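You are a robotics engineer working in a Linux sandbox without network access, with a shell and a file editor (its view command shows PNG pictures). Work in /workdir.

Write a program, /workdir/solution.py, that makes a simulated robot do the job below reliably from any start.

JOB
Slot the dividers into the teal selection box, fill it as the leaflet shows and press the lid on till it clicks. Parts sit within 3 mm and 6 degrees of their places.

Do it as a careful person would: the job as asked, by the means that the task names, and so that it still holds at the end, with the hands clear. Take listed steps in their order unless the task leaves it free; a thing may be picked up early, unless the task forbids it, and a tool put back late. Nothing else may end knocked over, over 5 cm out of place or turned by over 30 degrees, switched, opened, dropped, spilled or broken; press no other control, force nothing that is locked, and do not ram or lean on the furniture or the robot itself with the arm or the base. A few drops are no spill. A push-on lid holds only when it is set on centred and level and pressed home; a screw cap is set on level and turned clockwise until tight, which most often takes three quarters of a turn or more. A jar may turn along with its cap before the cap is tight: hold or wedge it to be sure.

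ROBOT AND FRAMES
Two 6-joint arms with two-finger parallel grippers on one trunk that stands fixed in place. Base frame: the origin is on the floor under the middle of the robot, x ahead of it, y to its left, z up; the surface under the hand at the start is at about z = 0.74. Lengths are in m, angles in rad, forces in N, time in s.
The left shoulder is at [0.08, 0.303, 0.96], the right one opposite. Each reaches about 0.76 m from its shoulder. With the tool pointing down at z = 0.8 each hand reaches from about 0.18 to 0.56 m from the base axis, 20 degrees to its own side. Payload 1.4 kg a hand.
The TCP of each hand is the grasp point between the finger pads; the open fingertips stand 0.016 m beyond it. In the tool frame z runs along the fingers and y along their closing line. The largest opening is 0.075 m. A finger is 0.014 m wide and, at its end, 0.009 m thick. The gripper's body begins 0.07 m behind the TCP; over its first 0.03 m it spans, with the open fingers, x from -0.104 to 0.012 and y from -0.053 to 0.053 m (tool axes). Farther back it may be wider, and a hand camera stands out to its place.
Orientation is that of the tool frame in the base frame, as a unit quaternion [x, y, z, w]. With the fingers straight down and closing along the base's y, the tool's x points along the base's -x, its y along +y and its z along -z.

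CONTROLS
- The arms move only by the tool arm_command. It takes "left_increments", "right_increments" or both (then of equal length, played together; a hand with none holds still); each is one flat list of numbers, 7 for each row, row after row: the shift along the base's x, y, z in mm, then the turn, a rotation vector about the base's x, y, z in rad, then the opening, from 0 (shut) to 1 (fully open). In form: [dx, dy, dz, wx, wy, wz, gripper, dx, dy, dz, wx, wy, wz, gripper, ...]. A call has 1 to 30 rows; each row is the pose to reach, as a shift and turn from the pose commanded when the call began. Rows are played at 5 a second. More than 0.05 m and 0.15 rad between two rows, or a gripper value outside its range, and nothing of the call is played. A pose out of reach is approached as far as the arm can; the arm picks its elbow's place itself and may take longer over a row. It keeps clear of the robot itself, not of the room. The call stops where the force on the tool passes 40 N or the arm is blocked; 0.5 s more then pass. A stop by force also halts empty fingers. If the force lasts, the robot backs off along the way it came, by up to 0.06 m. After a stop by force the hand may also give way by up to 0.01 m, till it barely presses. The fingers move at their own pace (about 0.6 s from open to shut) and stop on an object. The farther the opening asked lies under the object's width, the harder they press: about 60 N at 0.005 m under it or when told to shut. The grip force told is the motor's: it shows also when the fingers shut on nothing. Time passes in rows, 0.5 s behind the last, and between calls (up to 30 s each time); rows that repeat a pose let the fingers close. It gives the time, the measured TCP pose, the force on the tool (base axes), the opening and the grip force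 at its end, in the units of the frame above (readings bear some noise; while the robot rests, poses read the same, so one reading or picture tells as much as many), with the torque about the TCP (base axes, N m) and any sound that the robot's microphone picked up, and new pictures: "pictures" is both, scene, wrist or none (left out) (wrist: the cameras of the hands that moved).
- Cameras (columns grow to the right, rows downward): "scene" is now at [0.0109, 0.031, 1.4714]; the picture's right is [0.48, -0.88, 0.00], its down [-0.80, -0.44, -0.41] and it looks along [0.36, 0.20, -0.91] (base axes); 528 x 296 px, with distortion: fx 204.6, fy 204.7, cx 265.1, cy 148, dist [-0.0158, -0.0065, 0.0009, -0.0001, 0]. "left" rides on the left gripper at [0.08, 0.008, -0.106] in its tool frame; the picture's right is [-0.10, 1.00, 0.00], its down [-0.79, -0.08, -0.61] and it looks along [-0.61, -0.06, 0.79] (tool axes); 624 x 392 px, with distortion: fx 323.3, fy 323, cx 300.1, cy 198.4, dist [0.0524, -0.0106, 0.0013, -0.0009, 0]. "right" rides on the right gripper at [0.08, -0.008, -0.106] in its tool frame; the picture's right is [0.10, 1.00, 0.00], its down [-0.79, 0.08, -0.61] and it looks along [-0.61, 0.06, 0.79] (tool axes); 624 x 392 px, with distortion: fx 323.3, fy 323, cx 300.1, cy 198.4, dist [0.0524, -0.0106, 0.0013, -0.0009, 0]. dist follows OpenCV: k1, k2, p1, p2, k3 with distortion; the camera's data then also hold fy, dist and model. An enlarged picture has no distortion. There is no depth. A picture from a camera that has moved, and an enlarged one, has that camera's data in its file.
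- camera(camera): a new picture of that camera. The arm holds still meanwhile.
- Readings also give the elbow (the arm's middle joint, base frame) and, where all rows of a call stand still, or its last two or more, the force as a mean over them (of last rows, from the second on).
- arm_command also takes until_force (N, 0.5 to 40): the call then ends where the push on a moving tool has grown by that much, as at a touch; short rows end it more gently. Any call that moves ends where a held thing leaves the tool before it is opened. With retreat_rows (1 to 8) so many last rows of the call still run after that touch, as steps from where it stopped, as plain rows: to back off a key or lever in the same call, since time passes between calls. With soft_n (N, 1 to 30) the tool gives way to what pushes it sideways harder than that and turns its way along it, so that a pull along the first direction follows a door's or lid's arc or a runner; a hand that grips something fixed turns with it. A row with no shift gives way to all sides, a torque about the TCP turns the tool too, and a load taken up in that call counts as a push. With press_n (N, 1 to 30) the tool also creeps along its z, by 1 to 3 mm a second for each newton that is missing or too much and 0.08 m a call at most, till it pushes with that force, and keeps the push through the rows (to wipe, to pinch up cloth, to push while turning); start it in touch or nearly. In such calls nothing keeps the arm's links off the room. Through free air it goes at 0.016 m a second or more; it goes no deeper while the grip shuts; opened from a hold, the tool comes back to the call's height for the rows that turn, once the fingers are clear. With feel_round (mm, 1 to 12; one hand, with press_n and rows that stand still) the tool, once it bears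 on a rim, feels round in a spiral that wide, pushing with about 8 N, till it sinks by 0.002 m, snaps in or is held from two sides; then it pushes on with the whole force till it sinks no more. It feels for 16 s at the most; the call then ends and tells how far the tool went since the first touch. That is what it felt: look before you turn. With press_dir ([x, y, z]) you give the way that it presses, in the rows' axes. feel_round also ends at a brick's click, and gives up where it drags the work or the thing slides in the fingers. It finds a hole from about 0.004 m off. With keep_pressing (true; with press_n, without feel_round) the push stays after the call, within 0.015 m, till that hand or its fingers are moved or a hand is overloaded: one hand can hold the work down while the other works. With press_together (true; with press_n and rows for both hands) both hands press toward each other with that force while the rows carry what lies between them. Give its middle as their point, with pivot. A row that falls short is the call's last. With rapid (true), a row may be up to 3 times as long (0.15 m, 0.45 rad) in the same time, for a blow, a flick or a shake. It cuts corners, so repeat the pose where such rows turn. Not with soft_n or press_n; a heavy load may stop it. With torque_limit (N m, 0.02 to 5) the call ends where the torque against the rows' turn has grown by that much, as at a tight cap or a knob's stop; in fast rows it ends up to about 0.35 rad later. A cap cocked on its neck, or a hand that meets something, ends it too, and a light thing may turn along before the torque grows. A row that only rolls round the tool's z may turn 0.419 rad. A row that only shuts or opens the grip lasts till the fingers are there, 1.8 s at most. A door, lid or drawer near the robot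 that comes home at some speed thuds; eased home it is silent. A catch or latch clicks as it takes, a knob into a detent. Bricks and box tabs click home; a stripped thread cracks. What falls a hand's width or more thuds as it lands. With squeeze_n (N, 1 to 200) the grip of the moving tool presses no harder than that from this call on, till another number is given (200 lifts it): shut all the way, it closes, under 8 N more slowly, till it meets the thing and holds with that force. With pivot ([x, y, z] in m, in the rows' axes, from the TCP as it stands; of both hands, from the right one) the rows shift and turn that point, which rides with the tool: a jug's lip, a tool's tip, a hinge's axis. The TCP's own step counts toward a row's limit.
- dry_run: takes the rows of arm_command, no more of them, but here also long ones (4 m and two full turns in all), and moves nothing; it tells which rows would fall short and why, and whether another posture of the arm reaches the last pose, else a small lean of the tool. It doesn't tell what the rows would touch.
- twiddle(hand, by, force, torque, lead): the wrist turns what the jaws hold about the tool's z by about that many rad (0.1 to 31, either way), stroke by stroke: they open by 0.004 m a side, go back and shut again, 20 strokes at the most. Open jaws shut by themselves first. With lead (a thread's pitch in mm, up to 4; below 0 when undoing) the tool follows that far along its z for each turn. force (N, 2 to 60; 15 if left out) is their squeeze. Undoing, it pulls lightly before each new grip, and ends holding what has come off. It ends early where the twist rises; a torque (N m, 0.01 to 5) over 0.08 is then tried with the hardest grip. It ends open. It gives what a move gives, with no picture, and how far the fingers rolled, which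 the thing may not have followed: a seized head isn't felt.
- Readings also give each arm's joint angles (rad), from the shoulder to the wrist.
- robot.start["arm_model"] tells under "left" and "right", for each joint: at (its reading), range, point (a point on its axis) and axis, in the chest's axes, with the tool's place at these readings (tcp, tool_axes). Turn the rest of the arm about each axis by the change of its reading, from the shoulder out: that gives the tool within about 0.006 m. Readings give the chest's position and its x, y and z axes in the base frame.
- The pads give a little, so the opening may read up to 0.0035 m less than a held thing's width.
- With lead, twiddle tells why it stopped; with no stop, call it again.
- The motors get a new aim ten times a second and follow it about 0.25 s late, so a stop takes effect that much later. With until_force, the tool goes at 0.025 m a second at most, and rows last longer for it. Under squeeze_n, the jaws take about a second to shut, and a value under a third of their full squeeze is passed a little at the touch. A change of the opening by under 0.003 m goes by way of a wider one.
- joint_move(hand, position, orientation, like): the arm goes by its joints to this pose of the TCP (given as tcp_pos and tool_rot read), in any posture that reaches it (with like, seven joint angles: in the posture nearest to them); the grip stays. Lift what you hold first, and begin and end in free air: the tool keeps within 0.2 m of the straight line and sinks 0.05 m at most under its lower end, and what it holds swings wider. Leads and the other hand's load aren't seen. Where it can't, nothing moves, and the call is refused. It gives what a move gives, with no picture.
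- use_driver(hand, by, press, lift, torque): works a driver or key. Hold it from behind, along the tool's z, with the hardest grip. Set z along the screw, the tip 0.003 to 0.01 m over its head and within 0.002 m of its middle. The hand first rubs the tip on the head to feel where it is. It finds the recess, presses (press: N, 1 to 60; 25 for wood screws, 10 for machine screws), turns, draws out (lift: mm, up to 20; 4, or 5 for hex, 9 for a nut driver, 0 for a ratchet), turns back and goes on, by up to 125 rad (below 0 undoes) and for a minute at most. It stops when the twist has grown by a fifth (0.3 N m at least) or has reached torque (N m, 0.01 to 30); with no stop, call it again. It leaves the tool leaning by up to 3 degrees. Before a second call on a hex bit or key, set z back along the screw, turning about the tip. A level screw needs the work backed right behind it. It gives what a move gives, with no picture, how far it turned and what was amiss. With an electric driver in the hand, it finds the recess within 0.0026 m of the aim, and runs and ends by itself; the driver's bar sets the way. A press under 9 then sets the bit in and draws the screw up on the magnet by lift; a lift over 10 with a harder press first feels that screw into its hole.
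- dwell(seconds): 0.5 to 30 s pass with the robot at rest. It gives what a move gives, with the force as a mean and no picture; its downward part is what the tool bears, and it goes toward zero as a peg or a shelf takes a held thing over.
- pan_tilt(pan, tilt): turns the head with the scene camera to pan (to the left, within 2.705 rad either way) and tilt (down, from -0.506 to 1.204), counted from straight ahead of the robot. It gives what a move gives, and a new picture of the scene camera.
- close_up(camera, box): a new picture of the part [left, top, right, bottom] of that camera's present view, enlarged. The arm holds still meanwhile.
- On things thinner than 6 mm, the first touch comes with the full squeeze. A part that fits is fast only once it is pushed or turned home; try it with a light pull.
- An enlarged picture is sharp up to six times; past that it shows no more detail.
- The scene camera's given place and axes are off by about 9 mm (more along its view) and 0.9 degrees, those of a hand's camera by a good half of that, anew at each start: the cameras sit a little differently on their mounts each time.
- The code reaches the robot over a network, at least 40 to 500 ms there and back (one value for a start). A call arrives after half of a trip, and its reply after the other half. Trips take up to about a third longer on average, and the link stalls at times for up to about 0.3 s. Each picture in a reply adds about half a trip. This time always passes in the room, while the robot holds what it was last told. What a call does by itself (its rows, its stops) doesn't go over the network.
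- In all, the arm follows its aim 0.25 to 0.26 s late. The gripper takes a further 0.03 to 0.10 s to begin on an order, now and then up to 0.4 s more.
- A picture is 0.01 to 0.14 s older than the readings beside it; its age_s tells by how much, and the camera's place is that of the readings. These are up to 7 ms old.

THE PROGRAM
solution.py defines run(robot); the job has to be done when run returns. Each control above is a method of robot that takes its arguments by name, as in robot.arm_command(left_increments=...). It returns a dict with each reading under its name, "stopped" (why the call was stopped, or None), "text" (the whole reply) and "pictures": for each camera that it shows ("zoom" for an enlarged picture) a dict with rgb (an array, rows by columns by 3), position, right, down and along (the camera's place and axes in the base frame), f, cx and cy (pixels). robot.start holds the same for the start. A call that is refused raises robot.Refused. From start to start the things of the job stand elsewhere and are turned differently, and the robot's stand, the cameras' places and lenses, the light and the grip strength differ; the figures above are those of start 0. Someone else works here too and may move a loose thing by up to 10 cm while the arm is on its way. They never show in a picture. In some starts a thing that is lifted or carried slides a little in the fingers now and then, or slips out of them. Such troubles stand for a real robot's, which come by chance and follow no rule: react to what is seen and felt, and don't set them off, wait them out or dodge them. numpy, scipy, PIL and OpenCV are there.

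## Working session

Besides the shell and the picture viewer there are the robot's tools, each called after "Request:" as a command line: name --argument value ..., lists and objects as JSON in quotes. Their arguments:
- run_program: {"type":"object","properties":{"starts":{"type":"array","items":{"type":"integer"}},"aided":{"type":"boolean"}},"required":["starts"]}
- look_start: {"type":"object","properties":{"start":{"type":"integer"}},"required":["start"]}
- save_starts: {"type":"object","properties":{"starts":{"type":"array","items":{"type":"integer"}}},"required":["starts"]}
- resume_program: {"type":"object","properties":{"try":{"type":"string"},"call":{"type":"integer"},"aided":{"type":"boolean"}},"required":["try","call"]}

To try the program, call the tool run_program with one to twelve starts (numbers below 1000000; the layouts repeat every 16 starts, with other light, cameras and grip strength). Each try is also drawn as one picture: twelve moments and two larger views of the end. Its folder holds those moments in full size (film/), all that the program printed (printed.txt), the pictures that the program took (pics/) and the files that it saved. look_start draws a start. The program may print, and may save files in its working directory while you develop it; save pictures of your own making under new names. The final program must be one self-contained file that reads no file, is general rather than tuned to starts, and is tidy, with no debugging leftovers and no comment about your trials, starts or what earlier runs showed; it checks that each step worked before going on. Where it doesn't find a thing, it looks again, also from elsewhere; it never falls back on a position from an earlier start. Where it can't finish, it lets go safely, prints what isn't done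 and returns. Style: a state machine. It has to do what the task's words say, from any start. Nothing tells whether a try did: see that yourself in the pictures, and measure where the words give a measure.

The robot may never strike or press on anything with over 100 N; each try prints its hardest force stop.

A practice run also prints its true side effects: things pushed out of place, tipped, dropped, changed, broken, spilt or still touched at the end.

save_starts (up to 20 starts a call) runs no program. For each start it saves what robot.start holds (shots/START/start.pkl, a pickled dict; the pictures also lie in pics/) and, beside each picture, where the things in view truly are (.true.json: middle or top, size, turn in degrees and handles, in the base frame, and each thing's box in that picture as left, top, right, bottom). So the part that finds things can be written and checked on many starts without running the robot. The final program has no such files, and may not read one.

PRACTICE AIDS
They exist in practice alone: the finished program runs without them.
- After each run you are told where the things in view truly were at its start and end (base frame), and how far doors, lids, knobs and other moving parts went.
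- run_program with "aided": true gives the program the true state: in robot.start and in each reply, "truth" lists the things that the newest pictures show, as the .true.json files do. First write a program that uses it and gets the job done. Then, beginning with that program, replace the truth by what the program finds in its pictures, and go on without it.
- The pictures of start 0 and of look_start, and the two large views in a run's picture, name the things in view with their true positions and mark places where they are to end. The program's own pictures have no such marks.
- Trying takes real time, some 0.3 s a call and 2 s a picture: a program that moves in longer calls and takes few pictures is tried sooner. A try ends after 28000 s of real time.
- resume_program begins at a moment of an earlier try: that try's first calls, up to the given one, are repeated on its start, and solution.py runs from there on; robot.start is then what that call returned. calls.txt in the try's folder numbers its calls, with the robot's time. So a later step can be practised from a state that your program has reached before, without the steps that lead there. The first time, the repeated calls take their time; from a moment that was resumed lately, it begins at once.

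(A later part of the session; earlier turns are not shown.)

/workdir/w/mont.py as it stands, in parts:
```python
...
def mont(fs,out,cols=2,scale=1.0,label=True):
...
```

Request:
run_program --starts '[284,285,286,287,288,289,290,291,292,293,294,295]'

```text
start 284: the program ran to its end; ended at 876 s after 512 calls; force stops 0; side effects: none; picture: runs/065_start284/film.png
truly, at the start (base frame, m): 
truly, at the end (base frame, m): cream divider middle [0.315, -0.015, 0.761], turned -90.0 degrees; cream divider middle [0.368, -0.015, 0.761], turned -90.0 degrees; cream divider middle [0.341, -0.042, 0.761], turned 0.0 degrees; cream divider middle [0.341, 0.012, 0.761], turned 0.0 degrees; raspberry brownie middle [0.341, -0.014, 0.765], turned 90.0 degrees; toffee brownie middle [0.341, -0.066, 0.765], turned -90.0 degrees; toffee brownie middle [0.393, -0.014, 0.765], turned -90.0 degrees; toffee brownie middle [0.288, -0.014, 0.765], turned -90.0 degrees; toffee brownie middle [0.341, 0.037, 0.765], turned -90.0 degrees; pistachio blondie middle [0.288, -0.067, 0.765], turned -90.0 degrees; pistachio blondie middle [0.393, 0.038, 0.765], turned -89.0 degrees; pistachio blondie middle [0.394, -0.067, 0.765], turned -90.0 degrees; pistachio blondie middle [0.288, 0.037, 0.765], turned -180.0 degrees; clear lid middle [0.341, -0.015, 0.793], turned -90.0 degrees; pink tip cover middle [0.296, 0.51, 0.761], turned -90.0 degrees; orange tip cover middle [0.359, 0.51, 0.761], turned -90.0 degrees
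The box is filled and its lid is on.

start 285: the program ran to its end; ended at 871 s after 609 calls; force stops 0; side effects: none; picture: runs/065_start285/film.png
truly, at the start (base frame, m): 
truly, at the end (base frame, m): cream divider middle [0.364, -0.116, 0.761], turned -90.0 degrees; cream divider middle [0.417, -0.115, 0.761], turned -90.0 degrees; cream divider middle [0.391, -0.142, 0.761], turned 0.0 degrees; cream divider middle [0.39, -0.089, 0.761], turned 0.0 degrees; raspberry brownie middle [0.39, -0.115, 0.765], turned 0.0 degrees; toffee brownie middle [0.338, -0.115, 0.765], turned 180.0 degrees; toffee brownie middle [0.443, -0.116, 0.765], turned -90.0 degrees; toffee brownie middle [0.389, -0.063, 0.765], turned 0.0 degrees; toffee brownie middle [0.391, -0.168, 0.765], turned -90.0 degrees; pistachio blondie middle [0.443, -0.168, 0.765], turned -180.0 degrees; pistachio blondie middle [0.338, -0.063, 0.765], turned -90.0 degrees; pistachio blondie middle [0.338, -0.166, 0.765], turned -89.0 degrees; pistachio blondie middle [0.442, -0.063, 0.765], turned -90.0 degrees; clear lid middle [0.39, -0.115, 0.793], turned -89.0 degrees; pink tip cover middle [0.346, 0.41, 0.761], turned -90.0 degrees; white screw ring middle [0.346, 0.47, 0.753], turned -90.0 degrees
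The box is filled and its lid is on.

start 286: the program ran to its end; ended at 1289 s after 667 calls; force stops 0; side effects: none; picture: runs/065_start286/film.png
truly, at the start (base frame, m): 
truly, at the end (base frame, m): cream divider middle [0.365, -0.115, 0.761], turned -90.0 degrees; cream divider middle [0.418, -0.115, 0.761], turned -90.0 degrees; cream divider middle [0.391, -0.141, 0.761], turned -180.0 degrees; cream divider middle [0.391, -0.088, 0.761], turned 180.0 degrees; raspberry brownie middle [0.391, -0.115, 0.765], turned -90.0 degrees; toffee brownie middle [0.39, -0.062, 0.765], turned -180.0 degrees; toffee brownie middle [0.39, -0.167, 0.765], turned -89.0 degrees; toffee brownie middle [0.338, -0.115, 0.765], turned -180.0 degrees; toffee brownie middle [0.444, -0.114, 0.765], turned 180.0 degrees; pistachio blondie middle [0.443, -0.166, 0.765], turned -91.0 degrees; pistachio blondie middle [0.339, -0.062, 0.765], turned -90.0 degrees; pistachio blondie middle [0.339, -0.166, 0.765], turned -90.0 degrees; pistachio blondie middle [0.443, -0.063, 0.765], turned -90.0 degrees; clear lid middle [0.391, -0.114, 0.793], turned 90.0 degrees; pink tip cover middle [0.346, 0.41, 0.761], turned -90.0 degrees; white screw ring middle [0.346, 0.47, 0.753], turned -90.0 degrees
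The box is filled and its lid is on.

start 287: the program ran to its end; ended at 1010 s after 531 calls; force stops 0; side effects: none; picture: runs/065_start287/film.png
truly, at the start (base frame, m): 
truly, at the end (base frame, m): cream divider middle [0.418, 0.086, 0.761], turned -90.0 degrees; cream divider middle [0.365, 0.086, 0.761], turned -90.0 degrees; cream divider middle [0.392, 0.112, 0.761], turned 0.0 degrees; cream divider middle [0.391, 0.06, 0.761], turned 180.0 degrees; raspberry brownie middle [0.39, 0.086, 0.765], turned -90.0 degrees; toffee brownie middle [0.391, 0.034, 0.765], turned -90.0 degrees; toffee brownie middle [0.443, 0.086, 0.765], turned -90.0 degrees; toffee brownie middle [0.391, 0.139, 0.765], turned -90.0 degrees; toffee brownie middle [0.338, 0.087, 0.765], turned -89.0 degrees; pistachio blondie middle [0.338, 0.034, 0.765], turned -90.0 degrees; pistachio blondie middle [0.444, 0.138, 0.765], turned -90.0 degrees; pistachio blondie middle [0.444, 0.035, 0.765], turned -90.0 degrees; pistachio blondie middle [0.337, 0.138, 0.765], turned -90.0 degrees; clear lid middle [0.391, 0.086, 0.793], turned -180.0 degrees; pink tip cover middle [0.346, 0.61, 0.761], turned -90.0 degrees; orange tip cover middle [0.409, 0.61, 0.761], turned -90.0 degrees
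The box is filled and its lid is on.

start 288: the program ran to its end; ended at 1130 s after 613 calls; force stops 0; side effects: none; picture: runs/065_start288/film.png
truly, at the start (base frame, m): 
truly, at the end (base frame, m): cream divider middle [0.262, 0.086, 0.761], turned -90.0 degrees; cream divider middle [0.315, 0.086, 0.761], turned -90.0 degrees; cream divider middle [0.289, 0.112, 0.761], turned 0.0 degrees; cream divider middle [0.288, 0.06, 0.761], turned 180.0 degrees; raspberry brownie middle [0.289, 0.086, 0.765], turned 0.0 degrees; toffee brownie middle [0.289, 0.139, 0.765], turned -180.0 degrees; toffee brownie middle [0.341, 0.087, 0.765], turned -90.0 degrees; toffee brownie middle [0.236, 0.086, 0.765], turned -90.0 degrees; toffee brownie middle [0.289, 0.035, 0.765], turned -90.0 degrees; pistachio blondie middle [0.236, 0.033, 0.765], turned -90.0 degrees; pistachio blondie middle [0.237, 0.138, 0.765], turned -90.0 degrees; pistachio blondie middle [0.342, 0.138, 0.765], turned -90.0 degrees; pistachio blondie middle [0.342, 0.033, 0.765], turned -90.0 degrees; clear lid middle [0.289, 0.086, 0.793], turned 0.0 degrees; orange tip cover middle [0.309, 0.61, 0.761], turned -90.0 degrees; pink tip cover middle [0.246, 0.61, 0.761], turned -90.0 degrees
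The box is filled and its lid is on.

start 289: the program ran to its end; ended at 734 s after 486 calls; force stops 0; side effects: none; picture: runs/065_start289/film.png
truly, at the start (base frame, m): cream divider middle [0.285, -0.28, 0.759], turned -89.0 degrees; cream divider middle [0.318, -0.279, 0.759], turned -89.0 degrees; cream divider middle [0.351, -0.279, 0.759], turned -89.0 degrees; cream divider middle [0.384, -0.278, 0.759], turned -89.0 degrees; raspberry brownie middle [0.369, 0.183, 0.759], turned -102.0 degrees; toffee brownie middle [0.407, 0.32, 0.759], turned -109.0 degrees; toffee brownie middle [0.474, 0.29, 0.759], turned -138.0 degrees; toffee brownie middle [0.553, 0.28, 0.759], turned -107.0 degrees; toffee brownie middle [0.535, 0.212, 0.759], turned -102.0 degrees; pistachio blondie middle [0.388, 0.252, 0.759], turned -109.0 degrees; pistachio blondie middle [0.461, 0.232, 0.759], turned -104.0 degrees; pistachio blondie middle [0.443, 0.163, 0.759], turned -107.0 degrees; pistachio blondie middle [0.516, 0.143, 0.759], turned -102.0 degrees; clear lid middle [0.52, -0.245, 0.756], turned -165.0 degrees; pink tip cover middle [0.346, 0.51, 0.761], turned -90.0 degrees; white screw ring middle [0.346, 0.57, 0.753], turned -90.0 degrees
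truly, at the end (base frame, m): cream divider middle [0.363, -0.014, 0.761], turned -90.0 degrees; cream divider middle [0.416, -0.013, 0.761], turned -90.0 degrees; cream divider middle [0.389, -0.04, 0.761], turned 0.0 degrees; cream divider middle [0.389, 0.013, 0.761], turned 0.0 degrees; raspberry brownie middle [0.39, -0.014, 0.765], turned -90.0 degrees; toffee brownie middle [0.337, -0.013, 0.765], turned -90.0 degrees; toffee brownie middle [0.389, -0.065, 0.765], turned -180.0 degrees; toffee brownie middle [0.39, 0.039, 0.765], turned -90.0 degrees; toffee brownie middle [0.443, -0.014, 0.765], turned -90.0 degrees; pistachio blondie middle [0.338, 0.039, 0.765], turned -90.0 degrees; pistachio blondie middle [0.442, 0.038, 0.765], turned -90.0 degrees; pistachio blondie middle [0.337, -0.067, 0.765], turned -90.0 degrees; pistachio blondie middle [0.442, -0.066, 0.765], turned -90.0 degrees; clear lid middle [0.39, -0.014, 0.793], turned 180.0 degrees; pink tip cover middle [0.346, 0.51, 0.761], turned -90.0 degrees; orange tip cover middle [0.409, 0.51, 0.761], turned -90.0 degrees
The box is filled and its lid is on.

start 290: the program ran to its end; ended at 909 s after 503 calls; force stops 0; side effects: none; picture: runs/065_start290/film.png
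truly, at the start (base frame, m): cream divider middle [0.233, -0.203, 0.759], turned -77.0 degrees; cream divider middle [0.266, -0.195, 0.759], turned -77.0 degrees; cream divider middle [0.298, -0.188, 0.759], turned -77.0 degrees; cream divider middle [0.33, -0.18, 0.759], turned -77.0 degrees; raspberry brownie middle [0.301, 0.283, 0.759], turned 165.0 degrees; toffee brownie middle [0.344, 0.434, 0.759], turned -114.0 degrees; toffee brownie middle [0.415, 0.408, 0.759], turned -109.0 degrees; toffee brownie middle [0.487, 0.381, 0.759], turned -112.0 degrees; toffee brownie middle [0.462, 0.315, 0.759], turned -107.0 degrees; pistachio blondie middle [0.307, 0.356, 0.759], turned -74.0 degrees; pistachio blondie middle [0.396, 0.353, 0.759], turned 171.0 degrees; pistachio blondie middle [0.366, 0.274, 0.759], turned -112.0 degrees; pistachio blondie middle [0.438, 0.248, 0.759], turned -107.0 degrees; clear lid middle [0.463, -0.215, 0.756], turned 5.0 degrees; teal selection box middle [0.34, 0.035, 0.765], turned -90.0 degrees; brownie tray middle [0.391, 0.341, 0.745], turned -110.0 degrees
truly, at the end (base frame, m): cream divider middle [0.313, 0.035, 0.761], turned 90.0 degrees; cream divider middle [0.366, 0.035, 0.761], turned -90.0 degrees; cream divider middle [0.339, 0.009, 0.761], turned 0.0 degrees; cream divider middle [0.339, 0.062, 0.761], turned 0.0 degrees; raspberry brownie middle [0.339, 0.035, 0.765], turned 180.0 degrees; toffee brownie middle [0.287, 0.036, 0.765], turned -90.0 degrees; toffee brownie middle [0.339, 0.087, 0.765], turned 90.0 degrees; toffee brownie middle [0.392, 0.036, 0.765], turned -90.0 degrees; toffee brownie middle [0.34, -0.016, 0.765], turned -90.0 degrees; pistachio blondie middle [0.287, 0.087, 0.765],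 turned -90.0 degrees; pistachio blondie middle [0.391, 0.088, 0.765], turned -180.0 degrees; pistachio blondie middle [0.288, -0.018, 0.765], turned -90.0 degrees; pistachio blondie middle [0.392, -0.016, 0.765], turned -90.0 degrees; clear lid middle [0.34, 0.035, 0.793], turned 0.0 degrees; pink tip cover middle [0.296, 0.56, 0.761], turned -90.0 degrees; orange tip cover middle [0.359, 0.56, 0.761], turned -90.0 degrees
The box is filled and its lid is on.

start 291: the program ran to its end; ended at 852 s after 518 calls; force stops 0; side effects: none; picture: runs/065_start291/film.png
truly, at the start (base frame, m): 
truly, at the end (base frame, m): cream divider middle [0.313, -0.014, 0.761], turned -90.0 degrees; cream divider middle [0.366, -0.015, 0.761], turned -90.0 degrees; cream divider middle [0.34, -0.041, 0.761], turned 0.0 degrees; cream divider middle [0.34, 0.012, 0.761], turned 0.0 degrees; raspberry brownie middle [0.339, -0.015, 0.765], turned 90.0 degrees; toffee brownie middle [0.338, -0.068, 0.765], turned -90.0 degrees; toffee brownie middle [0.287, -0.015, 0.765], turned 180.0 degrees; toffee brownie middle [0.391, -0.015, 0.765], turned -90.0 degrees; toffee brownie middle [0.34, 0.038, 0.765], turned 0.0 degrees; pistachio blondie middle [0.391, -0.065, 0.765], turned -90.0 degrees; pistachio blondie middle [0.288, -0.067, 0.765], turned -90.0 degrees; pistachio blondie middle [0.392, 0.036, 0.765], turned 180.0 degrees; pistachio blondie middle [0.286, 0.037, 0.765], turned 0.0 degrees; clear lid middle [0.34, -0.014, 0.793], turned -91.0 degrees; pink tip cover middle [0.296, 0.51, 0.761], turned -90.0 degrees; orange tip cover middle [0.359, 0.51, 0.761], turned -90.0 degrees
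The box is filled and its lid is on.

start 292: the program ran to its end; ended at 823 s after 495 calls; force stops 0; side effects: none; picture: runs/065_start292/film.png
truly, at the start (base frame, m): cream divider middle [0.302, -0.12, 0.759], turned -96.0 degrees; cream divider middle [0.334, -0.124, 0.759], turned -96.0 degrees; cream divider middle [0.367, -0.127, 0.759], turned -96.0 degrees; cream divider middle [0.4, -0.13, 0.759], turned -96.0 degrees; raspberry brownie middle [0.385, 0.324, 0.759], turned 85.0 degrees; toffee brownie middle [0.34, 0.46, 0.759], turned 152.0 degrees; toffee brownie middle [0.421, 0.482, 0.759], turned -84.0 degrees; toffee brownie middle [0.507, 0.471, 0.759], turned -86.0 degrees; toffee brownie middle [0.515, 0.4, 0.759], turned -81.0 degrees; pistachio blondie middle [0.363, 0.385, 0.759], turned -88.0 degrees; pistachio blondie middle [0.442, 0.419, 0.759], turned -22.0 degrees; pistachio blondie middle [0.446, 0.322, 0.759], turned -86.0 degrees; pistachio blondie middle [0.522, 0.33, 0.759], turned -81.0 degrees; clear lid middle [0.551, -0.167, 0.756], turned -96.0 degrees; teal selection box middle [0.39, 0.085, 0.765], turned -90.0 degrees; divider rack middle [0.351, -0.125, 0.748], turned -96.0 degrees
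truly, at the end (base frame, m): cream divider middle [0.417, 0.085, 0.761], turned -90.0 degrees; cream divider middle [0.364, 0.085, 0.761], turned -89.0 degrees; cream divider middle [0.39, 0.112, 0.761], turned -179.0 degrees; cream divider middle [0.391, 0.058, 0.761], turned -180.0 degrees; raspberry brownie middle [0.39, 0.087, 0.765], turned 90.0 degrees; toffee brownie middle [0.441, 0.085, 0.765], turned -180.0 degrees; toffee brownie middle [0.338, 0.085, 0.765], turned -90.0 degrees; toffee brownie middle [0.39, 0.138, 0.765], turned -90.0 degrees; toffee brownie middle [0.39, 0.034, 0.765], turned -90.0 degrees; pistachio blondie middle [0.337, 0.032, 0.765], turned -90.0 degrees; pistachio blondie middle [0.338, 0.137, 0.765], turned 0.0 degrees; pistachio blondie middle [0.443, 0.034, 0.765], turned -90.0 degrees; pistachio blondie middle [0.443, 0.138, 0.765], turned -90.0 degrees; clear lid middle [0.39, 0.085, 0.793], turned 1.0 degrees; pink tip cover middle [0.346, 0.61, 0.761], turned -90.0 degrees; orange tip cover middle [0.409, 0.61, 0.761], turned -90.0 degrees
The box is filled and its lid is on.

start 293: the program ran to its end; ended at 688 s after 477 calls; force stops 0; side effects: none; picture: runs/065_start293/film.png
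truly, at the start (base frame, m): cream divider middle [0.289, -0.148, 0.759], turned -91.0 degrees; cream divider middle [0.322, -0.149, 0.759], turned -91.0 degrees; cream divider middle [0.355, -0.149, 0.759], turned -91.0 degrees; cream divider middle [0.388, -0.15, 0.759], turned -91.0 degrees; raspberry brownie middle [0.339, 0.28, 0.759], turned -81.0 degrees; toffee brownie middle [0.324, 0.422, 0.759], turned -88.0 degrees; toffee brownie middle [0.399, 0.43, 0.759], turned -83.0 degrees; toffee brownie middle [0.475, 0.438, 0.759], turned -86.0 degrees; toffee brownie middle [0.482, 0.367, 0.759], turned -81.0 degrees; pistachio blondie middle [0.345, 0.351, 0.759], turned 169.0 degrees; pistachio blondie middle [0.407, 0.359, 0.759], turned -83.0 degrees; pistachio blondie middle [0.414, 0.288, 0.759], turned -86.0 degrees; pistachio blondie middle [0.49, 0.296, 0.759], turned -81.0 degrees; clear lid middle [0.537, -0.149, 0.756], turned -159.0 degrees; brownie tray middle [0.407, 0.359, 0.745], turned -84.0 degrees; teal selection box middle [0.39, 0.085, 0.765], turned -90.0 degrees
truly, at the end (base frame, m): cream divider middle [0.415, 0.086, 0.761], turned -90.0 degrees; cream divider middle [0.363, 0.086, 0.761], turned -90.0 degrees; cream divider middle [0.389, 0.06, 0.761], turned -180.0 degrees; cream divider middle [0.389, 0.113, 0.761], turned -180.0 degrees; raspberry brownie middle [0.39, 0.085, 0.765], turned -90.0 degrees; toffee brownie middle [0.44, 0.086, 0.765], turned -90.0 degrees; toffee brownie middle [0.336, 0.086, 0.765], turned -90.0 degrees; toffee brownie middle [0.389, 0.138, 0.765], turned -90.0 degrees; toffee brownie middle [0.389, 0.034, 0.765], turned -90.0 degrees; pistachio blondie middle [0.337, 0.138, 0.765],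 turned 179.0 degrees; pistachio blondie middle [0.441, 0.139, 0.765], turned -90.0 degrees; pistachio blondie middle [0.441, 0.033, 0.765], turned -91.0 degrees; pistachio blondie middle [0.337, 0.034, 0.765], turned -90.0 degrees; clear lid middle [0.389, 0.086, 0.793], turned -90.0 degrees; pink tip cover middle [0.346, 0.61, 0.761], turned -90.0 degrees; brownie tray middle [0.407, 0.359, 0.745], turned -84.0 degrees
The box is filled and its lid is on.

start 294: the program ran to its end; ended at 913 s after 619 calls; force stops 0; side effects: none; picture: runs/065_start294/film.png
truly, at the start (base frame, m): cream divider middle [0.309, -0.319, 0.759], turned -85.0 degrees; cream divider middle [0.341, -0.316, 0.759], turned -85.0 degrees; cream divider middle [0.374, -0.313, 0.759], turned -85.0 degrees; cream divider middle [0.407, -0.31, 0.759], turned -85.0 degrees; raspberry brownie middle [0.374, 0.093, 0.759], turned -65.0 degrees; toffee brownie middle [0.32, 0.225, 0.759], turned -72.0 degrees; toffee brownie middle [0.391, 0.254, 0.759], turned -67.0 degrees; toffee brownie middle [0.461, 0.282, 0.759], turned -70.0 degrees; pistachio blondie middle [0.347, 0.159, 0.759], turned -72.0 degrees; pistachio blondie middle [0.418, 0.188, 0.759], turned -67.0 degrees; pistachio blondie middle [0.444, 0.122, 0.759], turned -70.0 degrees; pistachio blondie middle [0.515, 0.151, 0.759], turned -65.0 degrees; clear lid middle [0.525, -0.36, 0.756], turned -90.0 degrees; teal selection box middle [0.39, -0.115, 0.765], turned -90.0 degrees; divider rack middle [0.358, -0.314, 0.748], turned -85.0 degrees; brownie tray middle [0.418, 0.188, 0.745], turned -68.0 degrees
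truly, at the end (base frame, m): cream divider middle [0.363, -0.116, 0.761], turned -90.0 degrees; cream divider middle [0.416, -0.116, 0.761], turned -90.0 degrees; cream divider middle [0.389, -0.143, 0.761], turned 0.0 degrees; cream divider middle [0.39, -0.09, 0.761], turned 0.0 degrees; raspberry brownie middle [0.389, -0.116, 0.765], turned -90.0 degrees; toffee brownie middle [0.339, -0.116, 0.765], turned -89.0 degrees; toffee brownie middle [0.441, -0.115, 0.765], turned -90.0 degrees; toffee brownie middle [0.389, -0.063, 0.765], turned -90.0 degrees; toffee brownie middle [0.391, -0.168, 0.765], turned 90.0 degrees; pistachio blondie middle [0.44, -0.167, 0.765], turned -90.0 degrees; pistachio blondie middle [0.337, -0.063, 0.765], turned -90.0 degrees; pistachio blondie middle [0.337, -0.169, 0.765], turned -91.0 degrees; pistachio blondie middle [0.442, -0.064, 0.765], turned -90.0 degrees; clear lid middle [0.39, -0.116, 0.793], turned -90.0 degrees; pink tip cover middle [0.346, 0.41, 0.761], turned -90.0 degrees; white screw ring middle [0.346, 0.47, 0.753], turned -90.0 degrees
The box is filled and its lid is on.

start 295: the program ran to its end; ended at 847 s after 523 calls; force stops 0; side effects: none; picture: runs/065_start295/film.png
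truly, at the start (base frame, m): 
truly, at the end (base frame, m): cream divider middle [0.314, -0.115, 0.761], turned -90.0 degrees; cream divider middle [0.367, -0.115, 0.761], turned -90.0 degrees; cream divider middle [0.341, -0.142, 0.761], turned -180.0 degrees; cream divider middle [0.341, -0.089, 0.761], turned -180.0 degrees; raspberry brownie middle [0.341, -0.115, 0.765], turned -90.0 degrees; toffee brownie middle [0.394, -0.115, 0.765], turned -90.0 degrees; toffee brownie middle [0.34, -0.063, 0.765], turned -90.0 degrees; toffee brownie middle [0.34, -0.17, 0.765], turned -180.0 degrees; toffee brownie middle [0.288, -0.115, 0.765], turned 0.0 degrees; pistachio blondie middle [0.289, -0.169, 0.765], turned -90.0 degrees; pistachio blondie middle [0.288, -0.063, 0.765], turned -180.0 degrees; pistachio blondie middle [0.391, -0.167, 0.765], turned -90.0 degrees; pistachio blondie middle [0.393, -0.063, 0.765], turned -90.0 degrees; clear lid middle [0.341, -0.115, 0.793], turned -90.0 degrees; pink tip cover middle [0.296, 0.41, 0.761], turned -90.0 degrees; steel star nozzle middle [0.295, 0.53, 0.76], turned -90.0 degrees
The box is filled and its lid is on.
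```

```bash
cd /workdir; ls runs/065_start295 | head -20; head -c 900 runs/065_start295/calls.txt; echo; for d in runs/065_*; do echo $d $(grep -c "left the tool" $d/calls.txt) $(grep -c -i "thud" $d/calls.txt) $(grep -c -i "snap" $d/calls.txt) $(grep -c "press_n" $d/calls.txt) $(grep -c "close_up" $d/calls.txt); done; cat w/drops.py
```

```text
calls.txt
film
film.png
pics
printed.txt
solution.py
1 0.8 s joint_move
2 3.0 s arm_command
3 4.0 s joint_move
4 6.7 s arm_command
5 8.0 s pan_tilt
6 8.5 s close_up
7 14.2 s arm_command
8 14.4 s camera
9 17.5 s arm_command
10 17.7 s camera
11 20.0 s arm_command
12 20.2 s camera
13 23.7 s arm_command
14 23.9 s camera
15 26.8 s arm_command
16 27.0 s camera
17 29.1 s arm_command
18 29.3 s camera
19 38.3 s arm_command
20 42.0 s arm_command
21 42.2 s camera
22 45.3 s arm_command
23 45.5 s camera
24 48.0 s arm_command
25 48.2 s camera
26 51.4 s arm_command
27 51.7 s camera
28 54.1 s arm_command
29 54.3 s camera
30 56.6 s arm_command
31 56.8 s camera
32 64.6 s arm_command
33 64.8 s close_up
34 65.2 s close_up
35 65.5 s close_up
36 65.8 s close_up
37 66.1 s close_up
38 66.4 s close_up
39 66.8 s close_up
40 67.1 s close_up
41 75.5 s arm_command
42 75.8 s camera
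43 79.7 s arm_command
44 79.9 s camera
45 82.6 s arm_command
46 83.9 s arm_command
47 84
runs/065_start284 0 0 0 0 15
runs/065_start285 0 0 0 0 15
runs/065_start286 0 0 0 0 41
runs/065_start287 0 0 0 0 26
runs/065_start288 0 0 0 0 23
runs/065_start289 0 0 0 0 15
runs/065_start290 0 0 0 0 15
runs/065_start291 0 0 0 0 15
runs/065_start292 0 0 0 0 15
runs/065_start293 0 0 0 0 15
runs/065_start294 0 0 0 0 16
runs/065_start295 0 0 0 0 23
import glob,re,numpy as np
rows=[]
for d in [d for d in sorted(glob.glob('runs/04[5-9]_*')+glob.glob('runs/05[56]_*')+glob.glob('runs/060_*')) if glob.glob(d+'/dbg.txt')]:
    L=open(d+'/dbg.txt').read().split('\n'); cur=None
    for l in L:
        m=re.match(r'(\d+) == (\d+|R) (\w+).*pitch (-?[\d.]+)',l)
        if m: cur=dict(run=d[5:],n=m[1],kind=m[3],pitch=float(m[4]),cl=[],w=None,drop='',R=m[2]=='R'); rows.append(cur)
        if cur is None: continue
        m=re.match(r'\d+ clasp ([\d.]+)/([\d.]+)',l)
        if m and cur['w'] is None: cur['cl'].append((float(m[1]),float(m[2])))
        m=re.match(r'\d+ grasp off \[(.*)\] width ([\d.]+) ([\d.-]+)',l)
        if m: cur['w']=float(m[2]); cur['f']=float(m[3]); cur['off']=m[1].split()
        m=re.match(r'\d+ RECOVER ([\d.]+)',l)
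        if m and cur['w'] and not cur['drop'] and float(m[1])<cur['w']-2: cur['drop']='%s@%s'%(m[1][:4],l.split()[0])
for fam,ks,bins in (('fudgy',('raspberry','toffee'),[30,34,35,36,36.5,37.5,38.4,41]),('cakey',('pistachio',),[30,38,38.5,39,39.35,39.8,43])):
    R=[r for r in rows if r['kind'] in ks and r['w'] and not r['R']]
    print(fam,len(R))
    for a,b in zip(bins,bins[1:]):
        s=[r for r in R if a<=r['w']<b]; print('  ',a,b,len(s),'drops',sum(bool(r['drop']) for r in s))
    for r in R:
        if r['drop']: print('     ',r['run'],r['n'],r['pitch'],r['cl'],r['drop'],r['off'][2])
```

View /workdir/runs/065_start286/film.png

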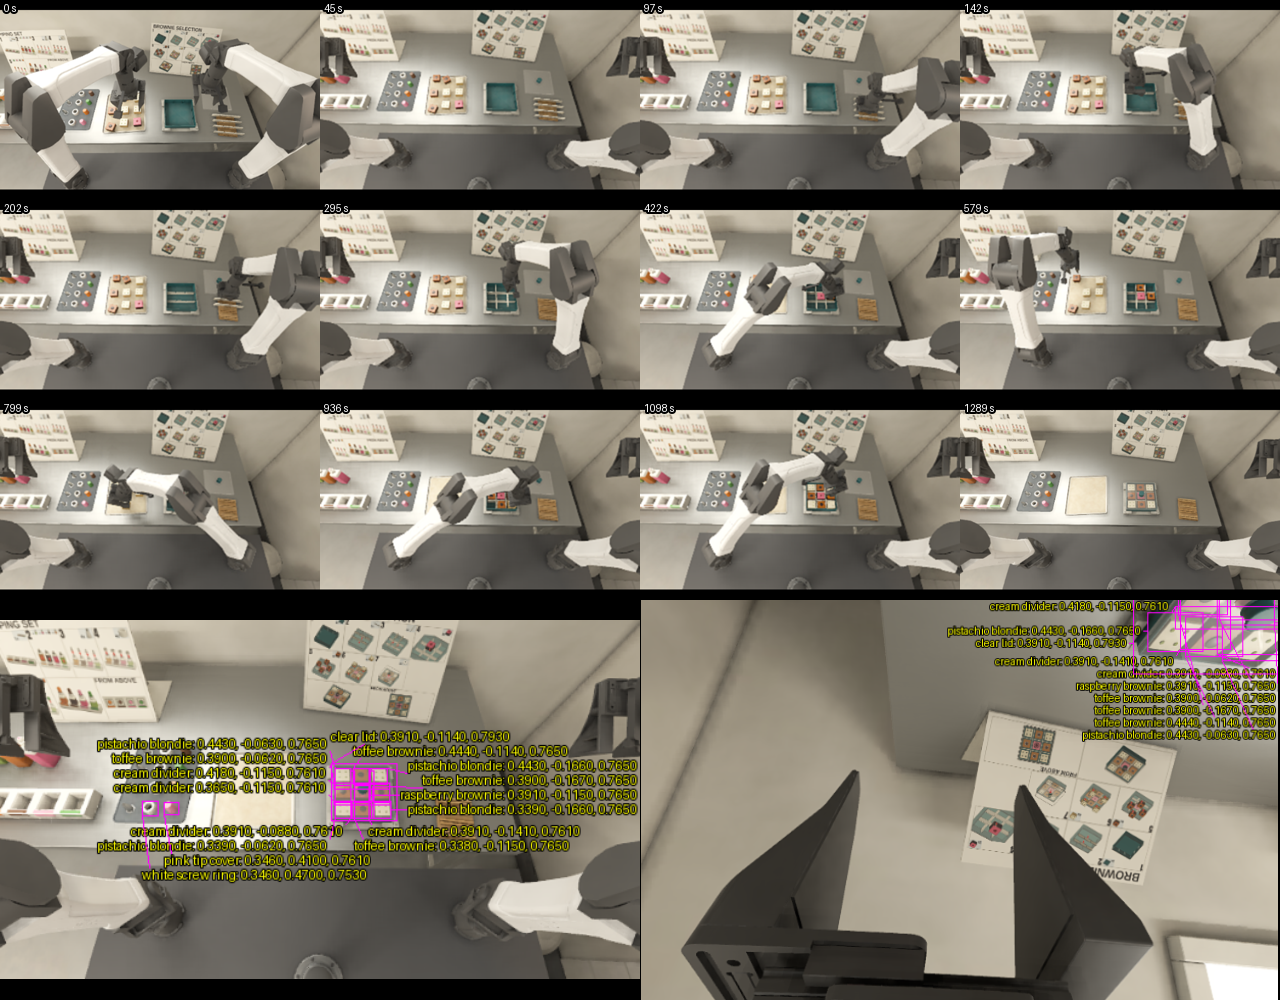

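```bash
cd /workdir && for s in 286 287 288 294 295; do echo $s $(grep close_up runs/065_start$s/calls.txt | awk '{print $1}'); echo "   jm" $(grep joint_move runs/065_start$s/calls.txt | awk '{print $1}'); done; ls runs/065_start286/pics | head -8; ls runs/065_start286/pics | wc -l; cat w/mont.py; cat runs/065_start286/printed.txt
```

```text
286 6 33 34 35 36 37 38 39 40 54 87 113 141 300 301 302 303 304 305 306 307 366 367 368 369 370 371 372 373 540 541 542 543 544 545 546 547 573 594 627 667
   jm 1 3 70 97 123 154 181 215 274 295 346 361 398 443 495 528 537 568 659 662
287 6 33 34 35 36 37 38 39 40 54 83 101 114 132 143 176 388 389 390 391 392 393 394 395 496 531
   jm 1 3 66 96 157 199 227 253 277 312 341 366 384 415 444 491 523 526
288 6 33 34 35 36 37 38 39 40 66 96 126 162 485 559 560 561 562 563 564 565 566 613
   jm 1 3 53 80 109 147 182 218 253 278 307 364 401 432 456 480 519 544 551 556 581 605 608
294 6 33 34 35 36 37 38 39 40 53 86 112 141 574 590 619
   jm 1 3 70 96 124 153 187 235 299 354 412 446 477 530 569 611 614
295 6 33 34 35 36 37 38 39 40 54 85 115 156 191 192 193 194 195 196 197 198 489 523
   jm 1 3 68 100 139 177 188 231 263 287 326 359 390 426 454 484 515 518
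000_left.json
000_left.png
000_right.json
000_right.png
000_scene.json
000_scene.png
006_scene.json
006_scene.png
432
import cv2,sys,numpy as np
def mont(fs,out,cols=2,scale=1.0,label=True):
    ims=[cv2.imread(f) if isinstance(f,str) else f for f in fs]
    H=max(i.shape[0] for i in ims); W=max(i.shape[1] for i in ims)
    t=[]
    for f,i in zip(fs,ims):
        c=np.zeros((H,W,3),np.uint8); c[:i.shape[0],:i.shape[1]]=i
        if label and isinstance(f,str): cv2.putText(c,f.split('/')[-1][:-4],(3,14),0,0.5,(0,0,255),1)
        t.append(c)
    while len(t)%cols: t.append(np.zeros((H,W,3),np.uint8))
    m=np.vstack([np.hstack(t[r:r+cols]) for r in range(0,len(t),cols)])
    if scale!=1: m=cv2.resize(m,None,fx=scale,fy=scale,interpolation=cv2.INTER_CUBIC if scale>1 else cv2.INTER_AREA)
    cv2.imwrite(out,m)
if __name__=='__main__':
    mont(sys.argv[4:],sys.argv[1],int(sys.argv[2]),float(sys.argv[3]))
The box is filled and its lid is on.
```

```bash
cd /workdir && pick(){ d=runs/065_start$1/pics; for n in $(seq $2 $3); do ls $d/$(printf %03d $n)_{left,right}.png 2>/dev/null; done; }; python3 w/mont.py w/m1.png 5 0.42 $(pick 286 266 299) $(pick 286 308 365) $(pick 286 520 539); echo $(pick 286 266 299) | wc -w; python3 w/mont.py w/m2.png 5 0.42 $(pick 287 95 135) $(pick 287 372 387) $(pick 288 525 558) $(pick 295 172 190)
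```

```text
8
```

View /workdir/w/m1.png

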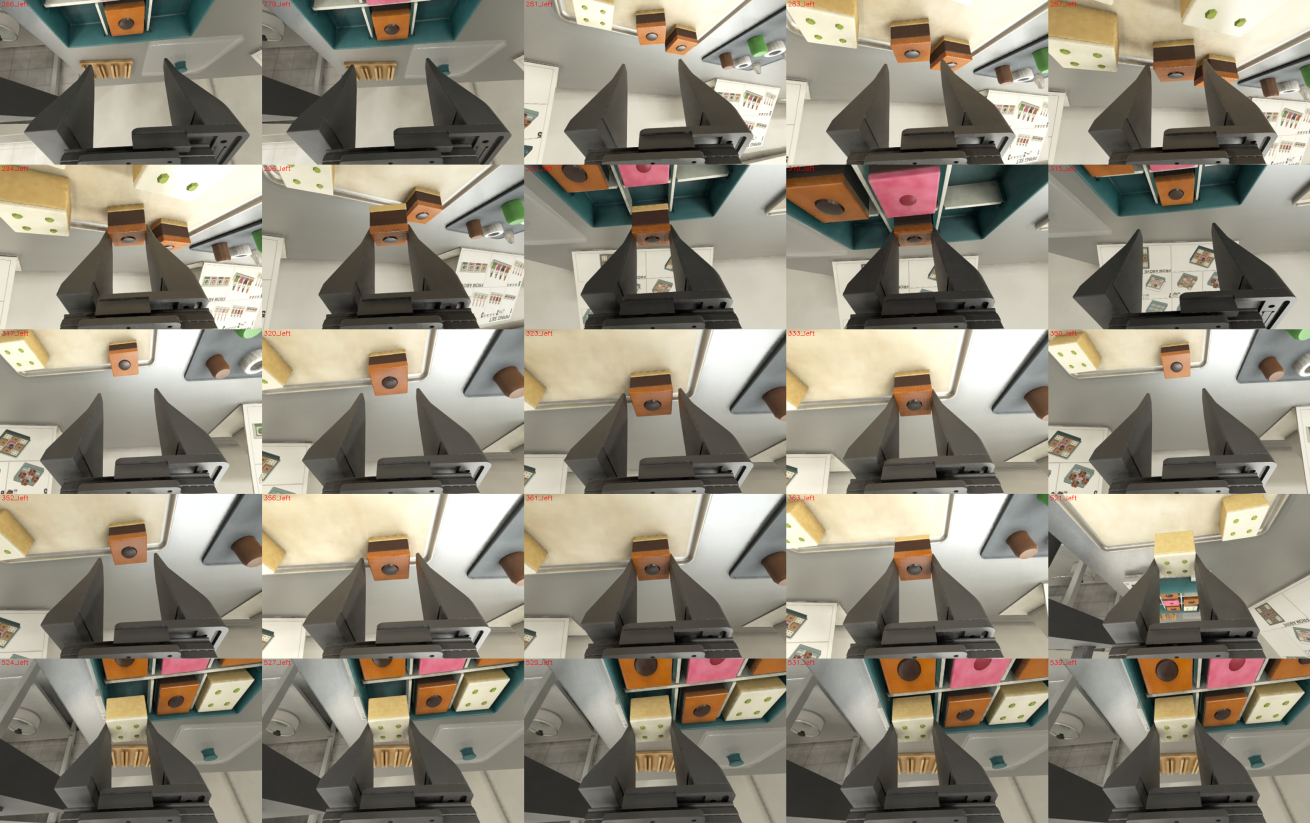

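View /workdir/w/m2.png

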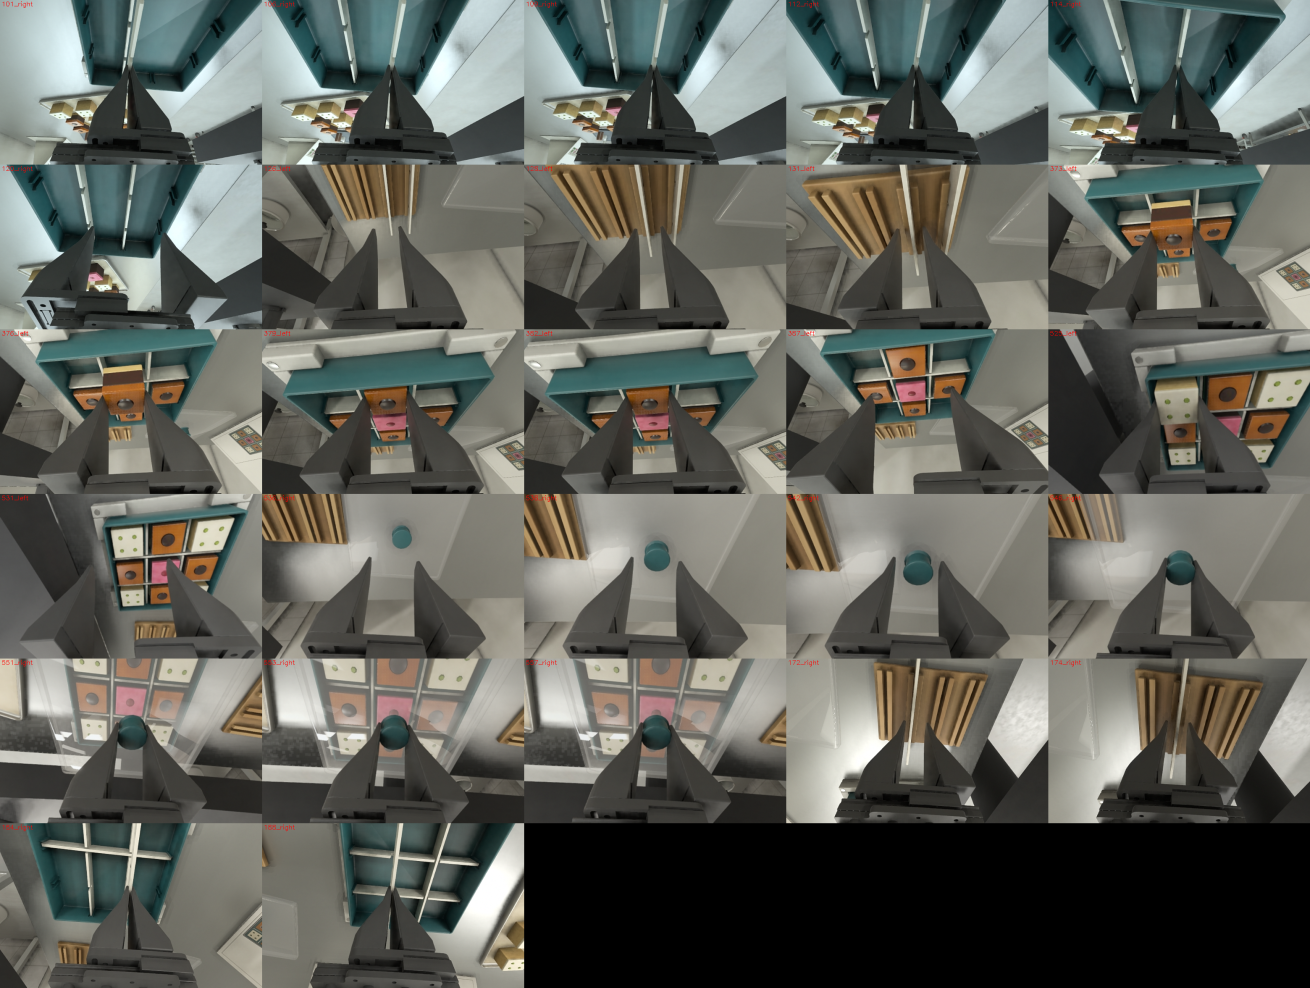

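```bash
cd /workdir && cat > w/pre.py <<'P'
import sys,glob,re,os
sys.path.insert(0,'w')
from mont import mont
out=[]
for run in sys.argv[2:]:
    fs=sorted(glob.glob('runs/%s/pics/*.png'%run), key=lambda f:(int(os.path.basename(f).split('_')[0]),f))
    z=['zoom' in f for f in fs]
    starts=[i for i in range(1,len(fs)-7) if all(z[i:i+8]) and not z[i-1]][1:]
    for i in starts:
        hand=[f for f in fs[:i] if 'zoom' not in f][-4:]+[f for f in fs[i:] if 'zoom' not in f][:1]
        print(run,[os.path.basename(f) for f in hand]); out+=hand
mont(out,sys.argv[1],5,0.45)
P
python3 w/pre.py w/m1.png 065_start286 065_start287 065_start288 065_start295
```

```text
065_start286 ['317_left.png', '320_left.png', '323_left.png', '333_left.png', '350_left.png']
065_start286 ['394_left.png', '396_left.png', '399_left.png', '403_left.png', '419_left.png']
065_start286 ['576_left.png', '581_left.png', '583_left.png', '585_left.png', '601_left.png']
065_start287 ['417_left.png', '421_left.png', '426_left.png', '428_left.png', '443_left.png']
065_start288 ['581_right.png', '583_right.png', '597_right.png', '600_right.png', '620_right.png']
065_start295 ['205_right.png', '210_right.png', '215_left.png', '217_left.png', '233_left.png']
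```

View /workdir/w/m1.png

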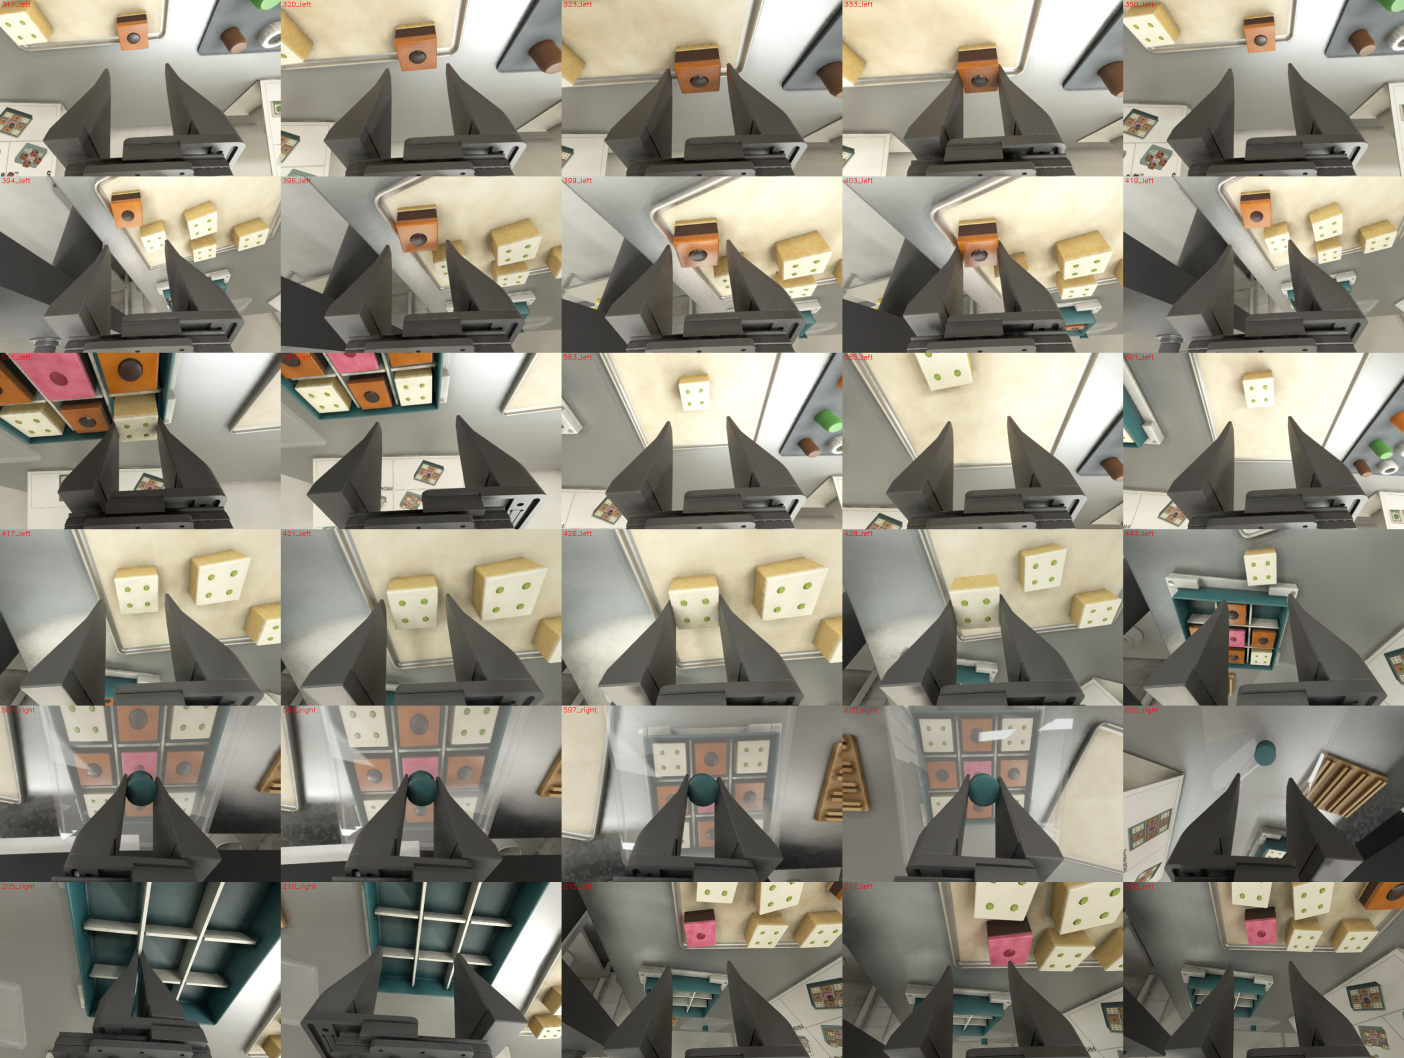

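```bash
cd /workdir && sed -n 495,613p runs/065_start288/calls.txt | grep -v close_up | awk '{printf "%s:%s:%s ", $1,$2,substr($4,1,3)}'; echo; ls runs/065_start288/pics/*.png | awk -F/ '{print $NF}' | sort -n | awk -F_ '$1>=530' | grep -v zoom | tr '\n' ' '; d=runs/065_start288/pics; python3 w/mont.py w/m1.png 4 0.56 $(ls $d/*.png | awk -F/ '{n=$NF+0; if (n>=547 && n<=650 && $NF !~ /zoom/) print}' | head -20)
```

```text
495:890.4:arm 496:894.0:arm 497:894.4:cam 498:901.8:arm 499:908.7:arm 500:911.0:arm 501:911.4:cam 502:915.6:arm 503:916.1:cam 504:917.9:arm 505:919.4:arm 506:920.8:arm 507:921.2:cam 508:923.6:arm 509:924.0:cam 510:925.7:arm 511:927.2:arm 512:928.7:arm 513:930.2:arm 514:932.1:arm 515:935.4:arm 516:938.6:arm 517:941.9:arm 518:945.2:arm 519:946.4:joi 520:949.3:arm 521:949.8:cam 522:952.2:arm 523:952.5:cam 524:954.7:arm 525:955.1:cam 526:960.8:arm 527:961.2:cam 528:962.9:arm 529:964.4:arm 530:964.9:cam 531:967.3:arm 532:967.6:cam 533:969.5:arm 534:971.0:arm 535:972.5:arm 536:973.9:arm 537:975.4:arm 538:977.0:arm 539:979.3:arm 540:982.6:arm 541:985.9:arm 542:989.1:arm 543:992.4:arm 544:993.6:joi 545:996.3:arm 546:996.7:cam 547:1003.9:arm 548:1008.5:arm 549:1009.0:cam 550:1011.4:arm 551:1012.6:joi 552:1017.5:arm 553:1021.8:arm 554:1023.5:arm 555:1025.7:arm 556:1026.8:joi 557:1028.6:arm 558:1033.6:arm 567:1043.7:arm 568:1044.0:cam 569:1048.2:arm 570:1048.7:cam 571:1051.5:arm 572:1053.0:arm 573:1053.4:cam 574:1055.3:arm 575:1056.7:arm 576:1060.0:arm 577:1060.3:cam 578:1065.4:arm 579:1065.8:cam 580:1070.4:arm 581:1071.6:joi 582:1073.5:arm 583:1073.9:cam 584:1080.7:arm 585:1081.1:cam 586:1083.3:arm 587:1083.7:cam 588:1087.9:arm 589:1088.3:cam 590:1090.0:arm 591:1091.5:arm 592:1092.9:arm 593:1093.3:cam 594:1096.0:arm 595:1096.3:cam 596:1098.1:arm 597:1099.5:arm 598:1101.0:arm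 599:1102.4:arm 600:1104.0:arm 601:1105.4:arm 602:1107.3:arm 603:1110.6:arm 604:1113.9:arm 605:1115.0:joi 606:1116.8:arm 607:1119.1:arm 608:1120.2:joi 609:1121.7:arm 610:1122.1:cam 611:1123.8:arm 612:1129.5:arm 
531_left.png 536_right.png 538_right.png 542_right.png 546_right.png 551_right.png 553_right.png 557_right.png 559_right.png 571_right.png 573_right.png 575_right.png 578_right.png 581_right.png 583_right.png 597_right.png 600_right.png 620_right.png 622_right.png 625_right.png 629_right.png 631_right.png 636_right.png 638_right.png 640_right.png 642_right.png 646_right.png 648_right.png 663_right.png 
```

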